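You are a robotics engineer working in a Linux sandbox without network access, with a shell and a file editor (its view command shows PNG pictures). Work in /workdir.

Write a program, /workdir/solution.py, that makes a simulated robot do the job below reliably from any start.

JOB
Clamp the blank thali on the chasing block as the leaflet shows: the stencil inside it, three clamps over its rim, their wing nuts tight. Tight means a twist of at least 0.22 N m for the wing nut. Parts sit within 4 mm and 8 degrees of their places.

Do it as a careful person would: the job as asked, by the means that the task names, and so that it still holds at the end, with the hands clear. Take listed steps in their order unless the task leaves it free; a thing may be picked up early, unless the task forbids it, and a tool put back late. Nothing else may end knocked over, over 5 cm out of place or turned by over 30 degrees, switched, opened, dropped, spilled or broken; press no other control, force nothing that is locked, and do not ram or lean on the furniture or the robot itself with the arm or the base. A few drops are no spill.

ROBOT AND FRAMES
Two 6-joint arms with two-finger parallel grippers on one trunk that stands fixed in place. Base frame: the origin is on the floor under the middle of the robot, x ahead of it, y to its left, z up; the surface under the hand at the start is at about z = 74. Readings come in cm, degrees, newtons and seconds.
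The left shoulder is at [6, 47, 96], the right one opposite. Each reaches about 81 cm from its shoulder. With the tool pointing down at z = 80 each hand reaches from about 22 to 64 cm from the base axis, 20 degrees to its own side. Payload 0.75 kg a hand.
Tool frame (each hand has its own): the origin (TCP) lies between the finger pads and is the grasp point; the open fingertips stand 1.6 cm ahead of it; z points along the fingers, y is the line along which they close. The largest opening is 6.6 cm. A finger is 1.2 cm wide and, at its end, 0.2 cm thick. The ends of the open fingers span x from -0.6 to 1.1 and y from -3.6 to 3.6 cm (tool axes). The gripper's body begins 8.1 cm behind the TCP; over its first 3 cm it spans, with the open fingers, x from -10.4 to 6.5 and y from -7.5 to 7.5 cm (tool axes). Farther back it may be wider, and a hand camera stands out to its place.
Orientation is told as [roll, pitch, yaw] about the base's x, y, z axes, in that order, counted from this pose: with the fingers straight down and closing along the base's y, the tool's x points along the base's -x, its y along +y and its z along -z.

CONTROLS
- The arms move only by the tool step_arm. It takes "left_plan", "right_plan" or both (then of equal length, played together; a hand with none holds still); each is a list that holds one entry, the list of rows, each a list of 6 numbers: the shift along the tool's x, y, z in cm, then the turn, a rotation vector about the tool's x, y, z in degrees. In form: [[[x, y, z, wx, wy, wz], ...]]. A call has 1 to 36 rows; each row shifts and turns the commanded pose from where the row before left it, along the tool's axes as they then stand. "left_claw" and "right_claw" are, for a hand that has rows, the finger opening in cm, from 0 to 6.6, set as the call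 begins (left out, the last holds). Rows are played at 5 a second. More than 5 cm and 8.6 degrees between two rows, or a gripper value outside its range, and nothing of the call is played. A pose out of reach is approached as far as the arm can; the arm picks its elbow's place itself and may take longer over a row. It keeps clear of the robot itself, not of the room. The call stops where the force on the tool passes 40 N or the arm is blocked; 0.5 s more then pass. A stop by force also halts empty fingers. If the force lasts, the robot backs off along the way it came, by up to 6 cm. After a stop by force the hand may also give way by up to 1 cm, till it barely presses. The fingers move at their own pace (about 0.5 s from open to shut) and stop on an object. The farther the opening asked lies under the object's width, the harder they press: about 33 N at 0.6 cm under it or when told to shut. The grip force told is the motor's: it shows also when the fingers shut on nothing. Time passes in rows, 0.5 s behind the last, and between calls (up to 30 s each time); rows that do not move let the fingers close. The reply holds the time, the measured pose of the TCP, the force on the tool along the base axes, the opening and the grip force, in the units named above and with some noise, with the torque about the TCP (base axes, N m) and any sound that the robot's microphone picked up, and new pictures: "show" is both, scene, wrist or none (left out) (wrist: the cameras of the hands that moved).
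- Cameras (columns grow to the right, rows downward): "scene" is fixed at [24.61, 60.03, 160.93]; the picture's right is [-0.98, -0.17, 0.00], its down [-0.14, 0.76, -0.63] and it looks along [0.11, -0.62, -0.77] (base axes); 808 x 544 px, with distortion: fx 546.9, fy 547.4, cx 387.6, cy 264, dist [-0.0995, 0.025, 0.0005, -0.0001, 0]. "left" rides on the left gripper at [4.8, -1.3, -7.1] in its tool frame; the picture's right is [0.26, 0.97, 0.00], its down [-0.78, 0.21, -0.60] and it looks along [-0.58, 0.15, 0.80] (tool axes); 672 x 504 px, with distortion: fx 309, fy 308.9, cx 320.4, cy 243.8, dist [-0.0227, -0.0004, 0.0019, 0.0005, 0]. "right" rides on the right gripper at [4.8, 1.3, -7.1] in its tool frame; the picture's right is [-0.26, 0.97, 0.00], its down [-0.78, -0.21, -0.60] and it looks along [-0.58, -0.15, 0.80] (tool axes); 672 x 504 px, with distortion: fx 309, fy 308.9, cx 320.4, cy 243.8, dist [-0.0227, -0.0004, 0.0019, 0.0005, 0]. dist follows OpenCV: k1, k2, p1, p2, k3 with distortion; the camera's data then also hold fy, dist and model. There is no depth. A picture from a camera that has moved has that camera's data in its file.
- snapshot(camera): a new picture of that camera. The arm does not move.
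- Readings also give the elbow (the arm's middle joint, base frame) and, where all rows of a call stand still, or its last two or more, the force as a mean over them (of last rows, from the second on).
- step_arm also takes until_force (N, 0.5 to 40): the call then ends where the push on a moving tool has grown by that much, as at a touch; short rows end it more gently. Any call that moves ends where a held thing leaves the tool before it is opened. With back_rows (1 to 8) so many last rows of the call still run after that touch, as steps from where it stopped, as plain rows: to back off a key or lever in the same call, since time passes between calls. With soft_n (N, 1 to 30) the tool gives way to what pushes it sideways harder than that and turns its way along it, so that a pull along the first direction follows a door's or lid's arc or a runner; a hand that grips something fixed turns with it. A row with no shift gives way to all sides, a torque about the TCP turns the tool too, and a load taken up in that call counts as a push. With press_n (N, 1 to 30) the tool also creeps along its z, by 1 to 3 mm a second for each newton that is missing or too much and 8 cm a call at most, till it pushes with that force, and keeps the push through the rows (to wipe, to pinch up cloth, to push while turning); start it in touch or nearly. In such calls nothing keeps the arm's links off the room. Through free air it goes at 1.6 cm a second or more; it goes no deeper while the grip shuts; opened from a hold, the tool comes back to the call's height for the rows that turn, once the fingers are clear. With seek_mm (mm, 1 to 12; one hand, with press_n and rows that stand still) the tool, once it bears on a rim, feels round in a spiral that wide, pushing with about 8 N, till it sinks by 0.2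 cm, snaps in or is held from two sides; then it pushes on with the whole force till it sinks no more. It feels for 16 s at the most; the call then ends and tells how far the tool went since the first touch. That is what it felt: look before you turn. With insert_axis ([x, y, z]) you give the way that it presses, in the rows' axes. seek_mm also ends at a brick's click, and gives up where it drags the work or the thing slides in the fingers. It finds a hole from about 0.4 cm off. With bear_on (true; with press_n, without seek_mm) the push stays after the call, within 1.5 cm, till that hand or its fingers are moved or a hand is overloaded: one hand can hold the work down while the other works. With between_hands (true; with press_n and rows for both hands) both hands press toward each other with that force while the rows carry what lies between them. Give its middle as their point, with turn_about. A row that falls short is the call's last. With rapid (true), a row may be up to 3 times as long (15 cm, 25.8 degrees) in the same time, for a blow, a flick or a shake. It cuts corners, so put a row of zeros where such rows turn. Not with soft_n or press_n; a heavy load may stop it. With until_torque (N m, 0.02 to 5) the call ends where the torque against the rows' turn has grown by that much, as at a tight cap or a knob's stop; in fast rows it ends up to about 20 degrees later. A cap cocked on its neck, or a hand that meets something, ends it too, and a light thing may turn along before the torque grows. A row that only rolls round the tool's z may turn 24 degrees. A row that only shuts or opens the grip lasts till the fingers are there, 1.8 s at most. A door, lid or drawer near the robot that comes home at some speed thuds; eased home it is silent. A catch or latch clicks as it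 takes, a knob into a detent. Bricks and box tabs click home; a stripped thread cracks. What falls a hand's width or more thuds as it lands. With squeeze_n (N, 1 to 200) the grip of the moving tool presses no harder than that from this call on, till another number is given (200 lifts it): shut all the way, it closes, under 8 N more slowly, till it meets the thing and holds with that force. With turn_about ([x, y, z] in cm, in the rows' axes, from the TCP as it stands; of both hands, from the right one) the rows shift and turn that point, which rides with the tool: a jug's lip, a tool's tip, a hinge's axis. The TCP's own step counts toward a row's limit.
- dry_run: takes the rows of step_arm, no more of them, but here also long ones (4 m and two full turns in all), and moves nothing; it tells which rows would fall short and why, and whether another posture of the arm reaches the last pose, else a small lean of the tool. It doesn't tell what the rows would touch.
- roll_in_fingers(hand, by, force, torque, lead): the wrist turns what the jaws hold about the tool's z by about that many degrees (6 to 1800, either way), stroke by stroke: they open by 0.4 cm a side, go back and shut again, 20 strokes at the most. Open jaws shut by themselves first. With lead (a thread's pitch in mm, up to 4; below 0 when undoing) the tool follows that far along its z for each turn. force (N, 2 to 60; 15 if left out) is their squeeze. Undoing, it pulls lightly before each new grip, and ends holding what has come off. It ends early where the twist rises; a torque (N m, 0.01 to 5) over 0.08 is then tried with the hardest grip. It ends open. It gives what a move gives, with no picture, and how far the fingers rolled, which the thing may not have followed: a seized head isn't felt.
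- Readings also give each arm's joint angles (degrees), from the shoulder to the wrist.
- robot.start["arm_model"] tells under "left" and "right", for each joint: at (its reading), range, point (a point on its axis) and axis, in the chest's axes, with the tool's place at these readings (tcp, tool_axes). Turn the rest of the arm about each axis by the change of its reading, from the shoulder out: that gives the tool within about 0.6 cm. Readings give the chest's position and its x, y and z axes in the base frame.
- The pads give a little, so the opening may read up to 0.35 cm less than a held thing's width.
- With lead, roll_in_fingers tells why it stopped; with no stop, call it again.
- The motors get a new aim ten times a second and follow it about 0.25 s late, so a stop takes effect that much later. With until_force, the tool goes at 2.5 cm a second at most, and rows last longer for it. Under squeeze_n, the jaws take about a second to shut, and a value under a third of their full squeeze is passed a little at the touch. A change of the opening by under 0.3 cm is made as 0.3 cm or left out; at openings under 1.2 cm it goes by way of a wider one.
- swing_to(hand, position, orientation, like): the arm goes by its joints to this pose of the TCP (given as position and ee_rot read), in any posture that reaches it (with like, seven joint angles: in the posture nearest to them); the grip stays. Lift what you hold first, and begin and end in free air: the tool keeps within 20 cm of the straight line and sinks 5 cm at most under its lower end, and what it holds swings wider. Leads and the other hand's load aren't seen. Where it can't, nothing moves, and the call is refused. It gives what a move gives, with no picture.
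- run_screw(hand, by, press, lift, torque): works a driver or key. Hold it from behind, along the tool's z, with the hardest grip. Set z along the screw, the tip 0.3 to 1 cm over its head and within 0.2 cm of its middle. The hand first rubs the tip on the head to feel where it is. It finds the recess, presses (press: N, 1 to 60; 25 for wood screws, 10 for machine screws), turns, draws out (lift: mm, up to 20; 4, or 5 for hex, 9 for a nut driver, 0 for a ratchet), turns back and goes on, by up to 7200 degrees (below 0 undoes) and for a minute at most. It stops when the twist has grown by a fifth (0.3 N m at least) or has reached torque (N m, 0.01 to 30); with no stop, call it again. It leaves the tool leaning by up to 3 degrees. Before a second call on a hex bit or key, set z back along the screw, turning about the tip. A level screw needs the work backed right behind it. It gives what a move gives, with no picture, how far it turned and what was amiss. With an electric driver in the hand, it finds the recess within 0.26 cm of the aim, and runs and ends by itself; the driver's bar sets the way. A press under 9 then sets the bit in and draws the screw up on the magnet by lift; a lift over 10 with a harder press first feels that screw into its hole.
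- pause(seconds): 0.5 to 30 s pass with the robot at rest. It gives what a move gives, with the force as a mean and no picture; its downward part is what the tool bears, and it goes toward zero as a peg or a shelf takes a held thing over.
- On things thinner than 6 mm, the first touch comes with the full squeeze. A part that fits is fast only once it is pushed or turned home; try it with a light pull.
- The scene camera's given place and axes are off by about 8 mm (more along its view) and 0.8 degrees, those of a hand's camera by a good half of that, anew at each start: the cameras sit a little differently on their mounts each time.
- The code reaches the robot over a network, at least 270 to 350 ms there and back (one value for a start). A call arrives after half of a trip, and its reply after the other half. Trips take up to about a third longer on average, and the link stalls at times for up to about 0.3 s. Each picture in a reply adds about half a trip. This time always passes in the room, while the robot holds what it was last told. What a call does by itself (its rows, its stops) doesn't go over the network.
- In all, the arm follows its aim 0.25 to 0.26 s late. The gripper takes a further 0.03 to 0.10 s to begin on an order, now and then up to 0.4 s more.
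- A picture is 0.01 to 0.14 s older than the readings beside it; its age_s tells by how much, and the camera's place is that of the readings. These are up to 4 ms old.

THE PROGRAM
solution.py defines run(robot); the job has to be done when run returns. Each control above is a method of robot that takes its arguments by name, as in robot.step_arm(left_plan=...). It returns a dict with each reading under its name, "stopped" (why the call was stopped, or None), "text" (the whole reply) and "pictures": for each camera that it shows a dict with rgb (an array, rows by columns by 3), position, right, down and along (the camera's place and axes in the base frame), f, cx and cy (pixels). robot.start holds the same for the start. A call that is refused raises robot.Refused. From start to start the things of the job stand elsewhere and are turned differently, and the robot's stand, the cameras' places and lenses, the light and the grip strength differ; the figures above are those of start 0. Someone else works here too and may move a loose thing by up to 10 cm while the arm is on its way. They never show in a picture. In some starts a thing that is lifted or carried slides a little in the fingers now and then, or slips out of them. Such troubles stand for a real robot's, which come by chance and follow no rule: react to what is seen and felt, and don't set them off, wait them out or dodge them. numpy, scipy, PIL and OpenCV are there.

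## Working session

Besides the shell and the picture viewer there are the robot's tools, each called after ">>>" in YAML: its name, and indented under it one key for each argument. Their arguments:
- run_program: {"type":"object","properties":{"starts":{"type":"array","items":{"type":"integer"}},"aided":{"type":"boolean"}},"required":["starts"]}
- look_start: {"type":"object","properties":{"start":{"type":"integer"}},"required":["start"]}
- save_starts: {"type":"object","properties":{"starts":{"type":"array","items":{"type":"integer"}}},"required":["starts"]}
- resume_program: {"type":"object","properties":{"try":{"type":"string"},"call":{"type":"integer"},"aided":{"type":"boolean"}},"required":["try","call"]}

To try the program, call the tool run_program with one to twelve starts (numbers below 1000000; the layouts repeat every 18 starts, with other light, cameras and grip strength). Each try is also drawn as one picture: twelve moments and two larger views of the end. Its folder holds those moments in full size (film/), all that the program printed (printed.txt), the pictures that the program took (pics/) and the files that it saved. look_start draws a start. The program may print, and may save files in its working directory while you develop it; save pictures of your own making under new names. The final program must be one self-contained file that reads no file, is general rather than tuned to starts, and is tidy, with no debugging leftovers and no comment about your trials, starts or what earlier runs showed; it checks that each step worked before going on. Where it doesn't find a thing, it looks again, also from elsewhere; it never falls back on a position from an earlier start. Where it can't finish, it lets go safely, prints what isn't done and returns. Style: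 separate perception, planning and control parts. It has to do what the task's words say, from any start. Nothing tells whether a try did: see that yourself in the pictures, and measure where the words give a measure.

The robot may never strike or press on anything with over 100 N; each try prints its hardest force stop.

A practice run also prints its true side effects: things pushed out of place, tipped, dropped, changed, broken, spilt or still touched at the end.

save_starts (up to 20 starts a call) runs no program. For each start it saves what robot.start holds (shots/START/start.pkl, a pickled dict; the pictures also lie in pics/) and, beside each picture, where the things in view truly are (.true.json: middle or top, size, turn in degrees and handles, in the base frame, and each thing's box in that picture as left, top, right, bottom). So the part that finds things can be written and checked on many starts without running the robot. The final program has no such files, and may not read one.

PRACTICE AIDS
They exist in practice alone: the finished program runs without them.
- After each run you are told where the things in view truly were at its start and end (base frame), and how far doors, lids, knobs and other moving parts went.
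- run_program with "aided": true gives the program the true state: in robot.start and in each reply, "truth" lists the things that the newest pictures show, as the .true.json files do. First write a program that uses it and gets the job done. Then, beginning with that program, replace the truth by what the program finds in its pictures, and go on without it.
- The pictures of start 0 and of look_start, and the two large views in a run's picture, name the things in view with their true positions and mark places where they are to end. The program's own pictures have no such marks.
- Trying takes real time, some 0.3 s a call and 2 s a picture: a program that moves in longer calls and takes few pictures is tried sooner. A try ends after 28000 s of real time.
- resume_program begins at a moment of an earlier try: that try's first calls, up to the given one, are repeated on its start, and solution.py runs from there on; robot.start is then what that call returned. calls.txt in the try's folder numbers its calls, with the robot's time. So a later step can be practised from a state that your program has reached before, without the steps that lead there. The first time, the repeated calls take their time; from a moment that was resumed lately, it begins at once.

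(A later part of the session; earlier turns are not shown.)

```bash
    return FINGER_MIDDLE + x, sign * (gap / 2 + y + .101 * (FINGER_TIP - z)), z


def finger_section(gap, sign, back):
    """The four corners of a finger so far behind its tip."""
    z, thick = FINGER_TIP - back, .196 + .342 * min(back, 6)
    return np.array([finger_point(gap, sign, x, y, z) for x, y in (
        (-.484 - .364 * min(back, 5.5), 0), (.484 + .22 * back, 0),
        (.484 + .2 * back, thick), (-.484 - .2 * back, thick))])


def finger_shape(gap):
    s = Shape(.22)
    for sign in (-1, 1):
        tip, low, high = (finger_section(gap, sign, back) for back in (0, 3.2, 5.5))
        s.line(tip[1], tip[0], high[0])
        s.line(tip[2], low[2])
        s.solid(np.r_[tip, high, finger_section(gap, sign, 7.6)])
        knuckle = [(2 + x, sign * (gap / 2 + y), -5 + z) for x, z, _ in ring(1.1, 0, 8) for y in (.2, 2.7)]
        s.solid(knuckle + [(x, sign * (gap / 2 + y), z) for x, z in ((-1.9, -6), (1.3, -8)) for y in (.2, 2.9)])
    return s


def hand_balls(side, gap):
    """The hand as rows of x, y, z and the room that each of these points needs."""
    balls = [(*p, .12 * back) for sign in (-1, 1) for back in (0, .5, 1, 1.6, 2.3, 3, 4, 5, 6, 7)
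             for p in finger_section(gap, sign, back)]
    balls += [(2, sign * (gap / 2 + 1.5), -5, 1.9) for sign in (-1, 1)]
    balls += [(x, y, -8.5, 2.3) for x in (-1, 1) for y in span(6.3, 2.1)]
    balls += [(x, y, -11.3, 2.4) for x in (-5, -7.2, -9.4) for y in (-1.2, 1.2)]
    balls += [(5.4, 1.3 if side == 'right' else -1.3, -7.9, 2.3)]
    return np.array(balls + [(0, 0, z, 4.8) for z in (-13, -16.5, -20)])


def room_shape():
    """The robot's own trunk and shoulder posts."""
    s = Shape().solid(corners((-30, 16.9), (-70, 70), (0, 83.5)))
    for x, y, z in SHOULDER.values():
        s.cone(10, 83, 8, z + 4, x, y)
    return s


BLOCK, BLOCK_RIMS, BOARD, ROOM = block_shape(), block_shape(studs=False), board_shape(), room_shape()
THALI, STENCIL, CLAMP, NUT = thali_shape(), stencil_shape(), clamp_shape(), nut_shape()
TABLE = Shape().solid(corners((-200, 200), (-200, 200), (-30, -BOARD_HEIGHT)))
UNSEEN = Shape().solid(corners((0, 200), (-200, 200), (70, 87))).solid(corners((60, 200), (-200, 200), (70, 101)))
LEAFLET_ZONE = Shape().solid([(x, y, z) for x, z in ((15, -2), (22, 26), (60, 26), (60, -2)) for y in (-36, 36)])
E
cat > src/d_perception.py <<'E'
# ======================================================================================
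# Perception: edge fitting
# ======================================================================================

def picture_pose(picture):
    axes = np.c_[picture['right'], picture['down'], picture['along']]
    return frame(Rotation.from_matrix(axes).as_matrix(), picture['position'])


def contrast(change):
    """Strength of a change of log colour; hue counts for more than brightness."""
    grey = change.mean(-1, keepdims=True)
    return np.sqrt(grey[..., 0] ** 2 + 3 * ((change - grey) ** 2).sum(-1))


def edge_weight(strength):
    return np.clip((strength - .03) / .12, 0, 1)


def edge_maps(image, spread):
    """Blurred edge evidence for each of eight directions."""
    dx, dy = (cv2.Sobel(image, -1, *order, ksize=3) / 4 for order in ((1, 0), (0, 1)))
    angles = np.arange(8, dtype=np.float32) * np.float32(np.pi / 8)
    maps = np.array([contrast(dx * np.cos(a) + dy * np.sin(a)) for a in angles])
    maps = (edge_weight(maps) * (maps > .88 * maps.max(0))).astype(np.float32)
    disc = cv2.getStructuringElement(cv2.MORPH_ELLIPSE, (2 * spread + 1,) * 2)
    maps = np.array([cv2.GaussianBlur(cv2.dilate(m, disc), (0, 0), .7 * spread) for m in maps])
    return maps - .5 * maps.mean(0)


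def edge_direction(tangent):
    return np.round(np.arctan2(tangent[..., 0], -tangent[..., 1]) * 8 / np.pi).astype(int) % 8


class View:
    """A picture with its lens, its pose, and the mask of what the fingers hide."""

    def __init__(self, picture, pose):
        self.rgb, self.pose = np.asarray(picture['rgb']), pose
        self.focal = np.array([picture['f'], picture.get('fy', picture['f'])])
        self.centre = np.array([picture['cx'], picture['cy']])
        self.lens = np.array(picture.get('dist', np.zeros(5)), float)
        self.hidden = np.zeros(self.rgb.shape[:2], np.uint8)

    @cached_property
    def image(self):
        return cv2.GaussianBlur(np.log(self.rgb.astype(np.float32) + 25), (0, 0), .7)

    def pixels(self, points):
        """Where points, given in the camera's frame, show."""
        x = np.clip(points[..., :2] / np.maximum(points[..., 2:], .3), -20, 20)
        r = np.minimum((x * x).sum(-1, keepdims=True), 4)
        k1, k2, p1, p2, _ = self.lens
        p = np.array([p2, p1])
        return (x * (1 + k1 * r + k2 * r * r + 2 * (x @ p)[..., None]) + r * p) * self.focal + self.centre

    def project(self, points):
        return self.pixels(apply(inv(self.pose), points))

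    def cells(self, pixels):
        """Rows and columns of pixels, and whether they are in plain view."""
        size = np.array(self.hidden.shape[::-1])
        inside = ((pixels > 3) & (pixels < size - 4)).all(-1)
        column, row = np.moveaxis(np.where(inside[..., None], pixels, 0).round().astype(int), -1, 0)
        return row, column, inside & (self.hidden[row, column] == 0)

    def silhouette(self, shape, pose, grow=0):
        mask = np.zeros_like(self.hidden)
        for solid in shape.solids:
            cv2.fillConvexPoly(mask, cv2.convexHull(self.project(apply(pose, solid)).round().astype(np.int32)), 1)
        return cv2.dilate(mask, np.ones((2 * grow + 1,) * 2, np.uint8))

    def edges(self, shape, pose, others):
        """The shape's edge points that neither it nor the other (shape, pose) things hide."""
        points, tangents = shape.edges(spot(inv(pose) @ self.pose))
        seen = apply(inv(self.pose) @ pose, points)
        keep = np.flatnonzero((seen[:, 2] > 1) & self.cells(self.pixels(seen))[2])
        for other, place in others:
            keep = keep[~other.hides(spot(inv(place) @ self.pose), apply(inv(place) @ pose, points[keep]))]
        return points[keep], tangents[keep]

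    def match(self, pose, points, tangents, reach):
        """For each model point: how far off the picture's edge is, its weight, and the Jacobian."""
        M = inv(self.pose) @ pose
        seen = apply(M, points)
        at = self.pixels(seen)
        slopes = np.stack([(self.pixels(seen + .01 * M[:3, k]) - at) / .01 for k in range(3)], -1)
        along = unit(np.einsum('nij,nj->ni', slopes, tangents))
        across = np.c_[-along[:, 1], along[:, 0]]
        steps = np.arange(-reach - 2, reach + 2.1)
        probes = (at[:, None, None] + steps[:, None, None] * across[:, None, None]
                  + np.array([[-1.5], [0], [1.5]]) * along[:, None, None]).astype(np.float32)
        colours = cv2.remap(self.image, probes.reshape(len(at), -1, 2), None, cv2.INTER_LINEAR,
                            borderMode=cv2.BORDER_REPLICATE).reshape(len(at), -1, 3, 3).mean(2)
        strength = contrast(colours[:, 2:] - colours[:, :-2])
        inner, steps = strength[:, 1:-1], steps[2:-2]
        merit = ((inner >= strength[:, :-2]) & (inner >= strength[:, 2:])) * np.sqrt(inner)
        merit = merit * np.exp(-.7 * (steps / reach) ** 2)
        i, j = np.arange(len(at)), merit.argmax(1)
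        a, b, c = strength[i, j], strength[i, j + 1], strength[i, j + 2]
        miss = steps[j] + np.clip(.5 * (a - c) / np.minimum(a - 2 * b + c, -1e-6), -.5, .5)
        pull = np.einsum('nij,ni->nj', slopes, across)
        return miss, edge_weight(b) * (merit[i, j] > 0), np.c_[pull, np.radians(np.cross(points, pull))], across


@dataclass
class Fit:
    pose: np.ndarray
    quality: float = 0.
    count: int = 0
    information: np.ndarray = field(default_factory=lambda: np.zeros((6, 6)))


def fit(views, shape, pose, reaches=(8, 5, 3, 2, 2), slack=(1, 8), others=(), prior=None):
    """Pull the shape's edges onto those of the pictures. Slack is the doubt about the prior pose."""
    size = 6 + 2 * len(views)
    drift = np.full(size - 6, 1.5 if len(views) > 1 else .01)
    stiffness = np.r_[np.broadcast_to(np.reshape(slack, (2, -1)), (2, 3)).ravel(), drift] ** -2.
    prior = pose if prior is None else prior
    for reach in reaches:
        rows = []
        for k, view in enumerate(views):
            points, tangents = view.edges(shape, pose, others)
            if len(points):
                miss, weight, J, across = view.match(pose, points, tangents, reach)
                rows.append(np.c_[miss, weight, J, np.kron(np.eye(len(views))[k], across)])
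        if not rows:
            return Fit(pose)
        rows = np.concatenate(rows)
        miss, weight, J = rows[:, 0], rows[:, 1], rows[:, 2:]
        strayed, x = np.r_[untwist(inv(prior) @ pose), 0 * drift], np.zeros(size)
        for scale in (1, .6, .35, .25):
            weighted = J.T * weight / (1 + ((miss - J @ x) / max(.6, scale * reach)) ** 2) ** 2
            x = np.linalg.solve(weighted @ J + np.diag(stiffness), weighted @ miss - stiffness * strayed)
        pose = pose @ twist(x[:6])
    quality = (weight * np.exp(-.5 * (miss - J @ x) ** 2)).sum() / (len(miss) + 5)
    return Fit(pose, quality, len(miss), (weighted @ J)[:6, :6])


def best(fits):
    return max(fits, key=lambda f: f.quality)


def distinct(poses, scores, count, shape, apart):
    """The best poses, leaving out those that hardly differ from a better one."""
    marks = apply(poses, shape.middle + corners(*[(-1, 1)] * 3) * np.ptp(shape.vertices, axis=0) / 3)
    scores, chosen = scores.copy(), []
    while len(chosen) < count and np.isfinite(scores).any():
        chosen.append(scores.argmax())
        scores[norm(marks - marks[chosen[-1]], axis=-1).mean(-1) < apart] = -np.inf
    return poses[chosen]


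def search(view, shape, poses, count, apart, spread=3, others=()):
    """Those of many similar poses whose edges agree best with the picture."""
    typical = poses[len(poses) // 2]
    points, tangents = shape.edges(spot(inv(typical) @ view.pose))
    for other, place in others:
        keep = ~other.hides(spot(inv(place) @ view.pose), apply(inv(place) @ typical, points))
        points, tangents = points[keep], tangents[keep]
    every = len(points) // 200 + 1
    maps, scores = edge_maps(view.image, spread), []
    for M in np.array_split(inv(view.pose) @ poses, len(poses) // 2000 + 1):
        at = view.pixels(apply(M, points[::every]))
        ahead = view.pixels(apply(M, (points + .05 * tangents)[::every]))
        row, column, shown = view.cells(at)
        scores.append((maps[edge_direction(ahead - at), row, column] * shown).sum(1) / (shown.sum(1) + 20))
    return distinct(poses, np.concatenate(scores), count, shape, apart)


# ======================================================================================
# Perception: calibration
# ======================================================================================

def camera_mount(pictures, nominal):
    """The camera's true pose on the tool, from how the open fingers show in several pictures."""
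    view = View(dict(pictures[0], rgb=np.max([p['rgb'] for p in pictures], 0)), nominal)
    fingers = finger_shape(OPEN)
    guesses = search(view, fingers, shift(*grid(span(1.5, .1), span(1.5, .1), span(2.4, .3))), 6, .25)
    found = best(fit([view], fingers, guess, slack=(1, .7)) for guess in guesses)
    return inv(found.pose) @ nominal, found.quality


def block_in(view, guess, doubt):
    """Search a picture for the block, which stands within about so many cm of the guess."""
    step = np.clip(doubt / 20, .5, 1)
    places = guess @ shift(*grid(span(doubt, step), span(doubt, step), span(3, 1.5)))
    rims = [fit([view], BLOCK_RIMS, place, (16, 12, 8, 5, 3, 2), (3, 5))
            for place in search(view, BLOCK_RIMS, places, 8, 2., spread=4)]
    rim = max(rims, key=lambda f: f.quality * min(f.count, 150)).pose
    turns = rim @ rot('z', np.arange(-60, 60, 4))
    scores = np.array([fit([view], BLOCK, turned, (6,), (.1, (.3, .3, 3))[:1] + (2,)).quality for turned in turns])
    return best(fit([view], BLOCK, turned, slack=(1, 4)) for turned in distinct(turns, scores, 4, BLOCK, 1.))


class Calibration:
    """Kalman filter over both arms' joint errors and the block's place, fed by sightings of the block."""
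    ARM = {'left': 0, 'right': 8}

    def __init__(self):
        self.state = np.r_[np.zeros(16), 0, 0, TABLE_HEIGHT + BOARD_HEIGHT, 0]
        self.doubt = np.diag(np.r_[[1, 1, 1.5, 2.5, 2.5, 2.5, .7, .7] * 2, 100, 100, .3, 100] ** 2)
        self.mount = {}

    def offsets(self, side):
        return self.state[self.ARM[side]:][:6]

    def camera_on_tool(self, side, state=None):
        errors = (self.state if state is None else state)[self.ARM[side]:]
        return rot('x', errors[6]) @ rot('y', errors[7]) @ self.mount[side]

    def camera(self, side, joints, state=None):
        errors = (self.state if state is None else state)[self.ARM[side]:]
        return forward(side, joints + errors[:6]) @ self.camera_on_tool(side, state)

    def block(self, state=None):
        x, y, z, turn = (self.state if state is None else state)[16:]
        return shift(x, y, z) @ rot('z', turn)

    def block_moved(self, pose, distance, angle):
        self.state[[16, 17, 19]] = *pose[:2, 3], self.state[19] + wrap(yaw(pose) - self.state[19])
        self.doubt[[16, 17, 19], [16, 17, 19]] += np.array([distance, distance, angle]) ** 2

    def update(self, side, joints, seen, information):
        """Take in the block's pose as the camera saw it."""
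        def miss(state):
            return untwist(inv(seen) @ inv(self.camera(side, joints, state)) @ self.block(state))

        _, shake = jacobian(lambda x: untwist(inv(seen) @ twist(x) @ seen), np.zeros(6))
        noise = inv(.1 * information + 1e-4 * np.eye(6)) + shake @ np.diag([.06] * 3 + [.15] * 3) ** 2 @ shake.T
        state = self.state
        for _ in range(3):
            error, J = jacobian(miss, state)
            error = error + J @ (self.state - state)
            spread = J @ self.doubt @ J.T + noise
            surprise = error @ np.linalg.solve(spread, error)
            if surprise > 40:
                self.block_moved(self.block(), .3, 1.5)
                spread = J @ self.doubt @ J.T + noise * surprise / 20
            gain = self.doubt @ J.T @ inv(spread)
            state = self.state - gain @ error
        self.state, self.doubt = state, self.doubt - gain @ spread @ gain.T
E
cat > src/f_planning.py <<'E'
# ======================================================================================
# Planning: room, postures and paths
# ======================================================================================

JOINT_LOW = np.array([-120, -60, 35, -165, 18, -168])
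JOINT_HIGH = np.array([120, 64, 160, 165, 119, 168])
JOINT_EASE = np.array([10, 8, 16, 30, 22, 20])


def strain(q):
    """Zero for an easy posture, growing toward the joints' limits, infinite beyond them."""
    margin = np.minimum(q - JOINT_LOW, JOINT_HIGH - q) / JOINT_EASE
    return np.where((margin > 0).all(-1), (np.maximum(1 - margin, 0) ** 2).sum(-1), np.inf)


def clearance(things, tools, balls):
    """The least room left round the balls, for each of the tool's poses."""
    points = apply(tools, balls[:, :3])
    room = np.min([shape.distance(apply(inv(pose), points.reshape(-1, 3))) for shape, pose in things], 0)
    return (room.reshape(points.shape[:-1]) - balls[:, 3]).min(-1)


def cheapest(costs, penalty, batch=150):
    """Index and total of the least cost plus penalty; the penalty is slow to work out, and never negative."""
    order = np.argsort(costs)[:np.isfinite(costs).sum()]
    choice, least = None, np.inf
    for start in range(0, len(order), batch):
        some = order[start:start + batch]
        if costs[some[0]] >= least:
            break
        totals = costs[some] + penalty(some)
        if totals.min() < least:
            choice, least = some[totals.argmin()], totals.min()
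    return choice, least


def crowding(room, wish):
    return np.where(room > 0, np.maximum(1 - room / wish, 0) ** 2, np.inf)


def viewpoint(side, q, mount, things, target, distance, slant=0., unlike=()):
    """A tool pose whose camera sees the target between the open fingers, from about so far off the vertical."""
    sight = unit(spot(inv(mount), (.9, 0, FINGER_TIP)))
    heading, lean, roll, scale = grid(np.arange(0, 360, 30), np.arange(0, 61, 12), np.arange(0, 360, 20), (1, 1.25))
    cameras = (shift(*target) @ rot('z', heading) @ rot('y', 180 + lean) @ rot('z', roll)
               @ shift(z=-distance * scale) @ swing(sight, UP))
    tools = cameras @ inv(mount)
    joints = inverse(side, tools)
    costs = strain(joints) + norm(joints - q, axis=1) / 150 + ((lean - slant) / 25) ** 2 + 3 * (scale - 1)
    for eye in unlike:
        costs += 4 * np.maximum(1 - arccos(unit(spot(cameras) - target) @ unit(eye - target)) / 45, 0)
    balls = hand_balls(side, OPEN)
    choice, _ = cheapest(costs, lambda i: crowding(clearance(things, tools[i], balls) - 1.2, 2))
    if choice is None:
        raise Trouble('no place to look from')
    return tools[choice]


def paced(side, path, speed):
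    """Resample a joint path into rows that start and end gently, at up to so many cm a row."""
    steps = untwist(inv(forward(side, path[:-1])) @ forward(side, path[1:]))
    length = np.maximum(norm(steps[:, :3], axis=1) / speed, norm(steps[:, 3:], axis=1) / 6.5)
    length = np.r_[0, np.cumsum(length + 1e-6)]
    pace = np.minimum(np.minimum(np.arange(1, 400), np.arange(399, 0, -1)), 1)
    n = int(length[-1]) + 3
    pace = np.minimum(np.minimum(np.arange(1, n + 1) / 2, np.arange(n, 0, -1) ** 1.5 / 6), 1)
    return np.stack([np.interp(np.cumsum(pace) / pace.sum() * length[-1], length, joint) for joint in path.T], 1)


def route(side, start, goal, things, balls):
    """A joint path between two free postures, arched by the shoulder as high as it has to be."""
    t = np.linspace(0, 1, 61)[:, None]
    ends = clearance(things, forward(side, np.array([start, goal])), balls)
    wish = np.minimum(1.5, np.minimum(ends[0] - .15 + 12 * t, ends[1] - .15 + 12 * (1 - t)))[:, 0]
    across = np.clip((t - .12) / .76, 0, 1)
    arch = np.clip(np.minimum(t, 1 - t) / .2, 0, 1) * np.array([0, -1, 0, 0, 0, 0])
    for height in (0, 3, 6, 10, 15, 21, 28, 36):
        path = start + (goal - start) * (across if height else t) + height * arch
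        if (clearance(things, forward(side, path), balls) > wish).all():
            return path
    raise Trouble('no free way there')


def straight(side, start, goal, n):
    """Joint angles at n even steps along the straight line between two tool poses."""
    return inverse(side, start @ twist(np.arange(1, n + 1)[:, None] / n * untwist(inv(start) @ goal)))
E
cat > src/h_control.py <<'E'
# ======================================================================================
# Control
# ======================================================================================

class Friction:
    """How far each joint rests from its command: a bias less a half width in its direction of travel."""

    def __init__(self):
        self.state = np.array([[0, .2], [.5, 1.], [.1, .4], [0, .2], [0, .3], [0, .3]])
        self.doubt = np.tile(np.diag([.4, .25]) ** 2, (6, 1, 1))

    def lag(self, direction):
        return self.state[:, 0] - direction * self.state[:, 1]

    def learn(self, lag, direction, travel):
        self.doubt += np.diag([.06 ** 2 + min(travel / 60, .4) ** 2, .03 ** 2])
        for j in np.flatnonzero(direction):
            h = np.array([1, -direction[j]])
            gain = self.doubt[j] @ h / (h @ self.doubt[j] @ h + .16 ** 2)
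            self.state[j] += gain * np.clip(lag[j] - h @ self.state[j], -1, 1)
            self.doubt[j] -= np.outer(gain, h @ self.doubt[j])
        self.state[:, 1] = np.clip(self.state[:, 1], .03, 2)


class Arm:
    """One arm's readings and command. Paths and poses are true ones, with the joint errors taken out."""
    LEAST_STEP = np.array([.04, .04, .06, .1, .1, .3])

    def __init__(self, side, reply, calibration):
        self.side, self.calibration, self.friction = side, calibration, Friction()
        self.read(reply)
        self.aim = self.readings

    def read(self, reply):
        turn = Rotation.from_euler('xyz', reply[self.side + '_ee_rot'], degrees=True).as_matrix()
        self.readings = inverse(self.side, frame(turn @ DOWN[:3, :3], reply[self.side + '_position']))
        self.gap = reply[self.side + '_finger_gap']
        self.torque = np.array(reply[self.side + '_torque'])
        self.picture = (reply.get('pictures') or {}).get(self.side)

    @property
    def joints(self):
        return self.readings + self.calibration.offsets(self.side)

    @property
    def tool(self):
        return forward(self.side, self.joints)

    def aims(self, path):
        """Commands that make the joints follow the path in spite of friction, and their last directions."""
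        at, aim, direction, aims = self.readings, self.aim, np.zeros(6), []
        for goal in path - self.calibration.offsets(self.side):
            moving = np.abs(goal - at) > self.LEAST_STEP
            direction = np.where(moving, np.sign(goal - at), direction)
            at = np.where(moving, goal, at)
            aim = np.where(moving, goal - self.friction.lag(direction), aim)
            aims.append(aim)
        return np.array(aims), direction

    def rows(self, aims):
        poses = forward(self.side, np.r_[[self.aim], aims])
        return untwist(inv(poses[:-1]) @ poses[1:]).round(5)


def row_load(rows):
    """Each row's size as a share of the largest one allowed."""
    roll_only = (rows[:, :5] == 0).all(1)
    return np.maximum(norm(rows[:, :3], axis=1) / 4.8, norm(rows[:, 3:], axis=1) / np.where(roll_only, 23, 8.3))


class Rig:
    """Both arms, moved through step_arm."""

    def __init__(self, robot):
        self.robot, self.calibration = robot, Calibration()
        self.arms = {side: Arm(side, robot.start, self.calibration) for side in SIDES}
        for side, arm in self.arms.items():
            self.calibration.mount[side] = inv(arm.tool) @ picture_pose(arm.picture)

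    def command(self, aims, claws=None, look=False, **options):
        """Play joint commands ({arm: rows of angles}); tell why the robot stopped short, if it did."""
        loads = np.max([row_load(arm.rows(a)) for arm, a in aims.items()], 0)
        marks = np.concatenate([k + np.linspace(0, 1, int(load * 1.05) + 2)[1:] if load > 1 else [k + 1]
                                for k, load in enumerate(loads)] + [[len(loads)]] * look)
        aims = {arm: np.stack([np.interp(marks, np.arange(len(a) + 1), joint) for joint in np.r_[[arm.aim], a].T], 1)
                for arm, a in aims.items()}
        options.update({arm.side + '_claw': float(np.clip(gap, 0, OPEN)) for arm, gap in (claws or {}).items()})
        for start in range(0, len(marks), 36):
            part = {arm: a[start:start + 36] for arm, a in aims.items()}
            plans = {arm.side + '_plan': [arm.rows(a).tolist()] for arm, a in part.items()}
            show = 'wrist' if look and start + 36 >= len(marks) else 'none'
            try:
                reply = self.robot.step_arm(show=show, **plans, **options)
            except self.robot.Refused as refusal:
                raise Trouble(f'move refused: {refusal}')
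            stop = reply['stopped'] or next((line for line in reply['text'].splitlines() if 'out of reach' in line), None)
            for arm in self.arms.values():
                arm.read(reply)
            for arm, a in part.items():
                arm.aim = arm.readings if stop else a[-1]
            if stop:
                return stop
        return None

    def follow(self, paths, free=True, **options):
        """Move along joint paths ({arm: path}). Moves in free air teach the friction model."""
        plans = {arm: arm.aims(path) for arm, path in paths.items()}
        before = {arm: arm.readings for arm in paths}
        stop = self.command({arm: aims for arm, (aims, _) in plans.items()}, **options)
        if free and not stop:
            for arm, (_, direction) in plans.items():
                arm.friction.learn(arm.readings - arm.aim, direction, norm((arm.readings - before[arm])[:5]))
        return stop

    def line(self, arm, goal, speed=1., **options):
        x = untwist(inv(arm.tool) @ goal)
        n = int(max(norm(x[:3]) / speed, norm(x[3:]) / 5)) + 1
        path = straight(arm.side, arm.tool, goal, n)
        if path[:, 2].min() < 25 or np.abs(np.diff(np.r_[[arm.joints], path], axis=0)).max() > 40:
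            raise Trouble('the arm cannot go straight there')
        return self.follow({arm: path}, **options)

    def settle(self, arm, goal, within=.08, height=.15, tries=7):
        """Correct the tool's pose in free air till it is close enough."""
        for _ in range(tries):
            miss = spot(goal) - spot(arm.tool)
            if norm(miss[:2]) < within and abs(miss[2]) < height and norm(untwist(inv(arm.tool) @ goal)[3:]) < 1.2:
                return
            if self.line(arm, goal):
                return

    def hold(self, arms, rows=1, **options):
        return self.command({arm: np.tile(arm.aim, (rows, 1)) for arm in arms}, **options)

    def view(self, arm):
        """The arm's newest picture, taken now if its last move brought none."""
        if arm.picture is None:
            arm.read(self.robot.snapshot(camera=arm.side))
        view = View(arm.picture, self.calibration.camera(arm.side, arm.readings))
        view.hidden = view.silhouette(finger_shape(arm.gap), view.pose @ inv(self.calibration.mount[arm.side]), 4)
        return view
E
cat > build.py <<'E'
import sys,glob
# build.py [devscript]  -> solution.py (final if no devscript is given); always refreshes dev/sol.py
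src='\n\n\n'.join(open(f).read().strip('\n') for f in sorted(glob.glob('/workdir/src/*.py')))+'\n'
open('/workdir/dev/sol.py','w').write(src)
if len(sys.argv)>1:
    open('/workdir/solution.py','w').write("import sys;sys.path.insert(0,'/workdir/dev')\n"+open(sys.argv[1]).read())
else: open('/workdir/solution.py','w').write(src)
E
cat > dev/x1.py <<'E'
from sol import *
from kin import Rec,truth
import pickle,time
np.set_printoptions(precision=2,suppress=True,linewidth=170)
def run(robot):
    robot=Rec(robot);rig=Rig(robot);cal=rig.calibration;TR=truth(robot.start)
    things=[(ROOM,np.eye(4)),(UNSEEN,np.eye(4))];shots=[]
    def travel(arm,T,**kw):
        p=route(arm.side,arm.joints,inverse(arm.side,T),things,hand_balls(arm.side,OPEN))
        s=rig.follow({arm:paced(arm.side,p,3.5)},**kw)
        if s:print('STOP',s)
    def lookat(arm,target,d,slant=0,unlike=(),tag=None):
        travel(arm,viewpoint(arm.side,arm.joints,cal.camera_on_tool(arm.side),things,np.array(target,float),d,slant,unlike),look=True)
        shots.append((robot.n,arm.side,arm.readings,tag))
        for t in arm and robot.last.get('truth',[]):
            if not any(np.allclose(t['centre'],u['centre']) for u in TR.get(t['name'],[])):TR.setdefault(t['name'],[]).append(t)
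        return rig.view(arm)
    park=lambda arm:travel(arm,shift(30,np.sign(SHOULDER[arm.side][1])*36,101)@DOWN)
    for arm in rig.arms.values():park(arm)
    known=False
    for side in('right','left'):
        arm=rig.arms[side];sg=np.sign(SHOULDER[side][1]);pics=[robot.start['pictures'][side]]
        for x,y in((30,38),(50,38),(50,20),(30,20),(28,2),(46,2)):
            lookat(arm,(x,y*sg,75),32,tag='survey');pics.append(arm.picture)
        X,q=camera_mount(pics,cal.mount[side]);print(side,'mount',round(q,2),untwist(inv(cal.mount[side])@X));cal.mount[side]=X
        eyes=[]
        for k in range(5):
            v=rig.view(arm) if not known else lookat(arm,spot(cal.block(),(0,0,4)),(34,28,24,28,24)[k],(10,30,30,40,30)[k],eyes,tag='block')
            t0=time.time()
            if k<2:
                f=block_in(v,cal.block() if known else shift(46,0,75.2),6 if known else 22)
                if known:f.pose=f.pose@rot('z',-120*round(yaw(inv(cal.block())@f.pose)/120));f=fit([v],BLOCK,f.pose,(2,))
                else:cal.block_moved(f.pose,10,30)
            else:f=best(fit([v],BLOCK,cal.block(),r,(1,3)) for r in((16,12,8,5,3,2),(8,5,3,2)))
            e0=untwist(inv(cal.block())@f.pose)
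            cal.update(side,arm.readings,inv(v.pose)@f.pose,f.information);known=True;eyes.append(spot(v.pose))
            print(robot.n,'q',round(f.quality,2),f.count,e0,cal.state[16:],round(time.time()-t0,1))
        print(cal.state[:16]);park(arm)
    print('TRUE',TR['chasing block'][0]['centre'],TR['chasing block'][0]['yaw'])
    b=TR['chasing set board'][0];Bd=shift(*b['centre'][:2],75.2)@rot('z',b['yaw']+90)
    things[1:]=[(TABLE,Bd),(Shape().solid(corners((-35,15),(-60,60),(0,3.3))),Bd),(LEAFLET_ZONE,Bd),(BLOCK,cal.block())]
    for side in SIDES:
        arm=rig.arms[side]
        for name in('wing nut','step clamp'):
            for t in list(TR[name]):
                c=np.array(t['centre'])
                if (c[1]>0)!=(side=='left'):continue
                eyes=[]
                for d,sl in((17,0),(16,35),(16,35)):eyes.append(spot(lookat(arm,c,d,sl,eyes,tag=(name,t['centre'])).pose))
        park(arm)
    pickle.dump((cal.state,cal.mount,shots,TR),open('shots.pkl','wb'))
E
python3 - <<'E'
import re
s=open('/workdir/dev/kin.py').read()
s=s.replace("r=getattr(s.r,name)(**kw);s.n+=1;","r=s.last=getattr(s.r,name)(**kw);s.n+=1;")
open('/workdir/dev/kin.py','w').write(s)
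s=open('/workdir/src/d_perception.py').read()
s=s.replace("(6,), (.1, (.3, .3, 3))[:1] + (2,))","(6,), (.1, 2))")
open('/workdir/src/d_perception.py','w').write(s)
s=open('/workdir/src/f_planning.py').read()
s=s.replace("    pace = np.minimum(np.minimum(np.arange(1, 400), np.arange(399, 0, -1)), 1)\n","")
open('/workdir/src/f_planning.py','w').write(s)
E
python3 build.py dev/x1.py; cd dev; python3 -c "
from sol import *
import kin,pickle
r=pickle.load(open('../shots/0/start.pkl','rb'))
class R: start=r
g=Rig(R)
for s,a in g.arms.items(): print(a.readings, np.abs(a.tool-kin.meas(r,s)).max(), g.calibration.mount[s].round(2))
import time;t=time.time()
th=[(ROOM,np.eye(4)),(UNSEEN,np.eye(4))]
T=viewpoint('right',a.joints,g.calibration.mount['right'],th,np.array([46,-2,75.]),32);print(T.round(2),time.time()-t)
print(paced('right',route('right',a.joints,inverse('right',T),th,hand_balls('right',6.6)),3.5).round(1))
"
```

```text
[-61.75  26.78  50.64   0.07 103.33 -61.63] 1.4210854715202004e-14 [[ 0.26 -0.78 -0.58  4.92]
 [ 0.97  0.21  0.15 -1.19]
 [ 0.   -0.6   0.8  -7.15]
 [ 0.    0.    0.    1.  ]]
[38.69 -0.75 91.2  -0.06 90.11 38.59] 2.220446049250313e-16 [[-0.26 -0.78 -0.58  4.77]
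 [ 0.97 -0.21 -0.15  1.24]
 [ 0.   -0.6   0.8  -7.06]
 [ 0.    0.    0.    1.  ]]
[[-0.81  0.56 -0.17 44.66]
 [ 0.42  0.76  0.5  -7.22]
 [ 0.41  0.33 -0.85 97.95]
 [ 0.    0.    0.    1.  ]] 0.007985115051269531
[[38.4  1.8 89.   2.2 89.1 40.4]
 [38.   6.9 84.5  6.8 87.2 43.9]
 [37.5 12.  80.2 11.4 85.2 47.5]
 [37.  17.  75.8 15.9 83.3 50.9]
 [36.5 21.9 71.6 20.3 81.4 54.3]
 [36.1 26.7 67.4 24.6 79.6 57.7]
 [35.7 30.8 63.9 28.3 78.  60.5]
 [35.5 33.  62.  30.3 77.2 62.1]
 [35.4 33.8 61.3 31.  76.9 62.6]]
```

>>> run_program:
  starts: [14,12]
  aided: true

```text
start 14: the program ran to its end; ended at 179 s after 46 calls; force stops 0; side effects: none; picture: runs/014_start14/film.png
truly, at the start (base frame, cm): chasing block middle [42.3, -6.6, 79.9], turned -90.0 degrees; blank brass thali middle [45.3, 28.5, 76.2], turned -101.0 degrees; leaf stencil middle [47.5, -31.6, 76.9], turned -90.0 degrees; step clamp middle [24.9, -33.0, 75.0], turned -109.0 degrees; step clamp middle [32.1, -28.2, 76.8], turned 0.0 degrees; step clamp middle [36.4, -37.7, 75.8], turned -90.0 degrees; wing nut middle [24.8, 18.7, 75.2], turned 54.0 degrees; wing nut middle [29.3, 30.6, 75.0], turned -32.0 degrees; wing nut middle [25.2, 10.4, 74.8], turned 85.0 degrees; chasing set board middle [41.8, -6.6, 76.2], turned -90.0 degrees; chasing block leaflet middle [70.5, -2.1, 87.3], turned -90.0 degrees
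truly, at the end (base frame, cm): chasing block middle [42.3, -6.6, 79.9], turned -90.0 degrees; blank brass thali middle [45.3, 28.5, 76.2], turned -101.0 degrees; leaf stencil middle [47.5, -31.6, 76.9], turned -90.0 degrees; step clamp middle [24.9, -33.0, 75.0], turned -109.0 degrees; step clamp middle [32.1, -28.2, 76.8], turned 0.0 degrees; step clamp middle [36.4, -37.7, 75.8], turned -90.0 degrees; wing nut middle [24.8, 18.7, 75.2], turned 54.0 degrees; wing nut middle [29.3, 30.6, 75.0], turned -32.0 degrees; wing nut middle [25.2, 10.4, 74.8], turned 85.0 degrees; chasing set board middle [41.8, -6.6, 76.2], turned -90.0 degrees
right mount 0.94 [ 0.11  0.42  0.14 -0.24 -0.07  0.31]
8 q 0.86 378 [ 0.    0.   -0.39 -0.72 -4.26 -0.03] [41.2  -6.6  75.14  5.11] 0.7
9 q 0.75 359 [-0.28 -0.18 -0.3  -2.41  0.48 -1.18] [41.48 -6.23 75.15  0.79] 0.5
10 q 0.8 282 [ 0.09  0.21  0.07  0.53 -0.1  -0.06] [41.52 -6.28 75.16  0.78] 0.1
11 q 0.78 336 [ 0.06 -0.05  0.03 -0.39 -0.63 -0.35] [41.54 -6.23 75.12  0.47] 0.1
12 q 0.84 372 [-0.06 -0.12  0.01 -0.13  0.09  0.02] [41.52 -6.27 75.15  0.5 ] 0.1
[ 0.    0.    0.    0.    0.    0.    0.    0.   -0.03 -0.2   0.19  1.45  1.02  5.99 -0.07  0.16]
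left mount 0.91 [-0.09  0.62  1.   -0.04  0.1   0.2 ]
21 q 0.87 421 [-0.25  2.32 -1.42  4.9   3.09  4.35] [42.14 -6.81 75.19 -0.32] 0.6
22 q 0.77 343 [ 0.61 -0.34  0.87 -0.1  -1.35  0.35] [42.5  -7.14 75.16 -0.81] 0.6
23 q 0.83 292 [-0.38  0.1  -0.15  0.77  1.03 -0.35] [42.54 -7.19 75.23 -0.82] 0.1
24 q 0.86 356 [-0.02 -0.02  0.12  0.17 -0.11  0.06] [42.58 -7.23 75.22 -0.82] 0.1
25 q 0.83 336 [-0.02 -0.03  0.01 -0.05 -0.05  0.03] [42.57 -7.22 75.22 -0.83] 0.1
[ 0.94 -0.19  0.14 -4.27 -2.17  8.37  0.1   0.18 -1.52 -0.31  0.26  1.45  1.05  5.83 -0.04  0.19]
TRUE [42.3, -6.6, 79.9] -90.0

start 12: the program ran to its end; ended at 180 s after 46 calls; force stops 0; side effects: none; picture: runs/014_start12/film.png
truly, at the start (base frame, cm): chasing block middle [57.1, -0.4, 79.9], turned -90.0 degrees; blank brass thali middle [62.6, 28.8, 76.2], turned 80.0 degrees; leaf stencil middle [63.2, -34.4, 76.9], turned 166.0 degrees; step clamp middle [39.1, 0.8, 74.6], turned -67.0 degrees; step clamp middle [39.6, -27.5, 75.2], turned -18.0 degrees; step clamp middle [42.3, -37.0, 74.6], turned 146.0 degrees; wing nut middle [43.6, 31.6, 76.0], turned 134.0 degrees; wing nut middle [44.6, 24.2, 76.0], turned 27.0 degrees; wing nut middle [40.7, 16.7, 75.0], turned 61.0 degrees; chasing set board middle [56.6, -0.4, 76.2], turned -90.0 degrees
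truly, at the end (base frame, cm): chasing block middle [57.1, -0.4, 79.9], turned -90.0 degrees; blank brass thali middle [62.6, 28.8, 76.2], turned 80.0 degrees; leaf stencil middle [63.2, -34.4, 76.9], turned 166.0 degrees; step clamp middle [39.1, 0.8, 74.6], turned -67.0 degrees; step clamp middle [39.6, -27.5, 75.2], turned -18.0 degrees; step clamp middle [42.3, -37.0, 74.6], turned 146.0 degrees; wing nut middle [43.6, 31.6, 76.0], turned 134.0 degrees; wing nut middle [44.6, 24.2, 76.0], turned 27.0 degrees; wing nut middle [40.7, 16.7, 75.0], turned 61.0 degrees
right mount 0.93 [-0.18  0.07  0.83 -0.41 -0.1   0.06]
8 q 0.84 297 [-0.    0.   -0.01  1.73  2.42 -0.04] [57.87 -1.47 75.21 -2.06] 0.7
9 q 0.75 380 [0.16 0.42 0.22 0.57 0.02 0.29] [57.61 -1.12 75.22 -0.59] 0.5
10 q 0.83 357 [-0.02 -0.02 -0.06 -0.09  0.35  0.1 ] [57.71 -1.12 75.26 -0.7 ] 0.1
11 q 0.85 401 [-0.11 -0.   -0.08  0.25  0.28  0.27] [57.73 -1.16 75.27 -0.56] 0.1
13 q 0.85 416 [-0.01  0.01 -0.04  0.28 -0.19 -0.06] [57.71 -1.18 75.23 -0.6 ] 0.1
[ 0.    0.    0.    0.    0.    0.    0.    0.    0.03  0.12 -0.09 -2.39  0.06 -2.07 -0.11  0.15]
left mount 0.94 [ 0.19 -0.15  0.59 -0.3  -0.17  0.17]
21 q 0.87 424 [-0.41  0.98 -0.02  0.37 -0.46  1.5 ] [57.06 -0.45 75.23  0.23] 0.5
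22 q 0.83 379 [ 0.04 -0.23  0.23  0.16 -0.17 -0.35] [57.14 -0.55 75.25  0.09] 0.6
23 q 0.82 285 [ 0.17 -0.09  0.03  0.07 -0.5   0.09] [57.18 -0.59 75.21  0.05] 0.0
24 q 0.8 433 [ 0.05  0.07 -0.05  0.16 -0.02  0.09] [57.19 -0.61 75.23  0.02] 0.1
25 q 0.76 337 [-0.1   0.06 -0.07  0.07 -0.13 -0.33] [57.1  -0.51 75.26  0.1 ] 0.1
[ 0.6  -0.11  0.21 -1.7  -0.02  1.42  0.1  -0.04  0.79  0.08 -0.08 -2.39  0.08 -2.02 -0.11  0.15]
TRUE [57.1, -0.4, 79.9] -90.0
```

```bash
cd /workdir; sed -i 's/\[\[1, 1, 1.5, 2.5, 2.5, 2.5, .7, .7\] \* 2/[[1, 1, 1.5, 3.5, 3.5, 4, .7, .7] * 2/' src/d_perception.py; sed -i "s/            print(robot.n,'q'/            if f.quality<.7:print(robot.n,'q'/; s/print(cal.state\[:16\]);park/park/" dev/x1.py; sed -i "s/print('TRUE'/print(cal.state,'TRUE'/" dev/x1.py; python3 build.py dev/x1.py
```

```text
(no output)
```

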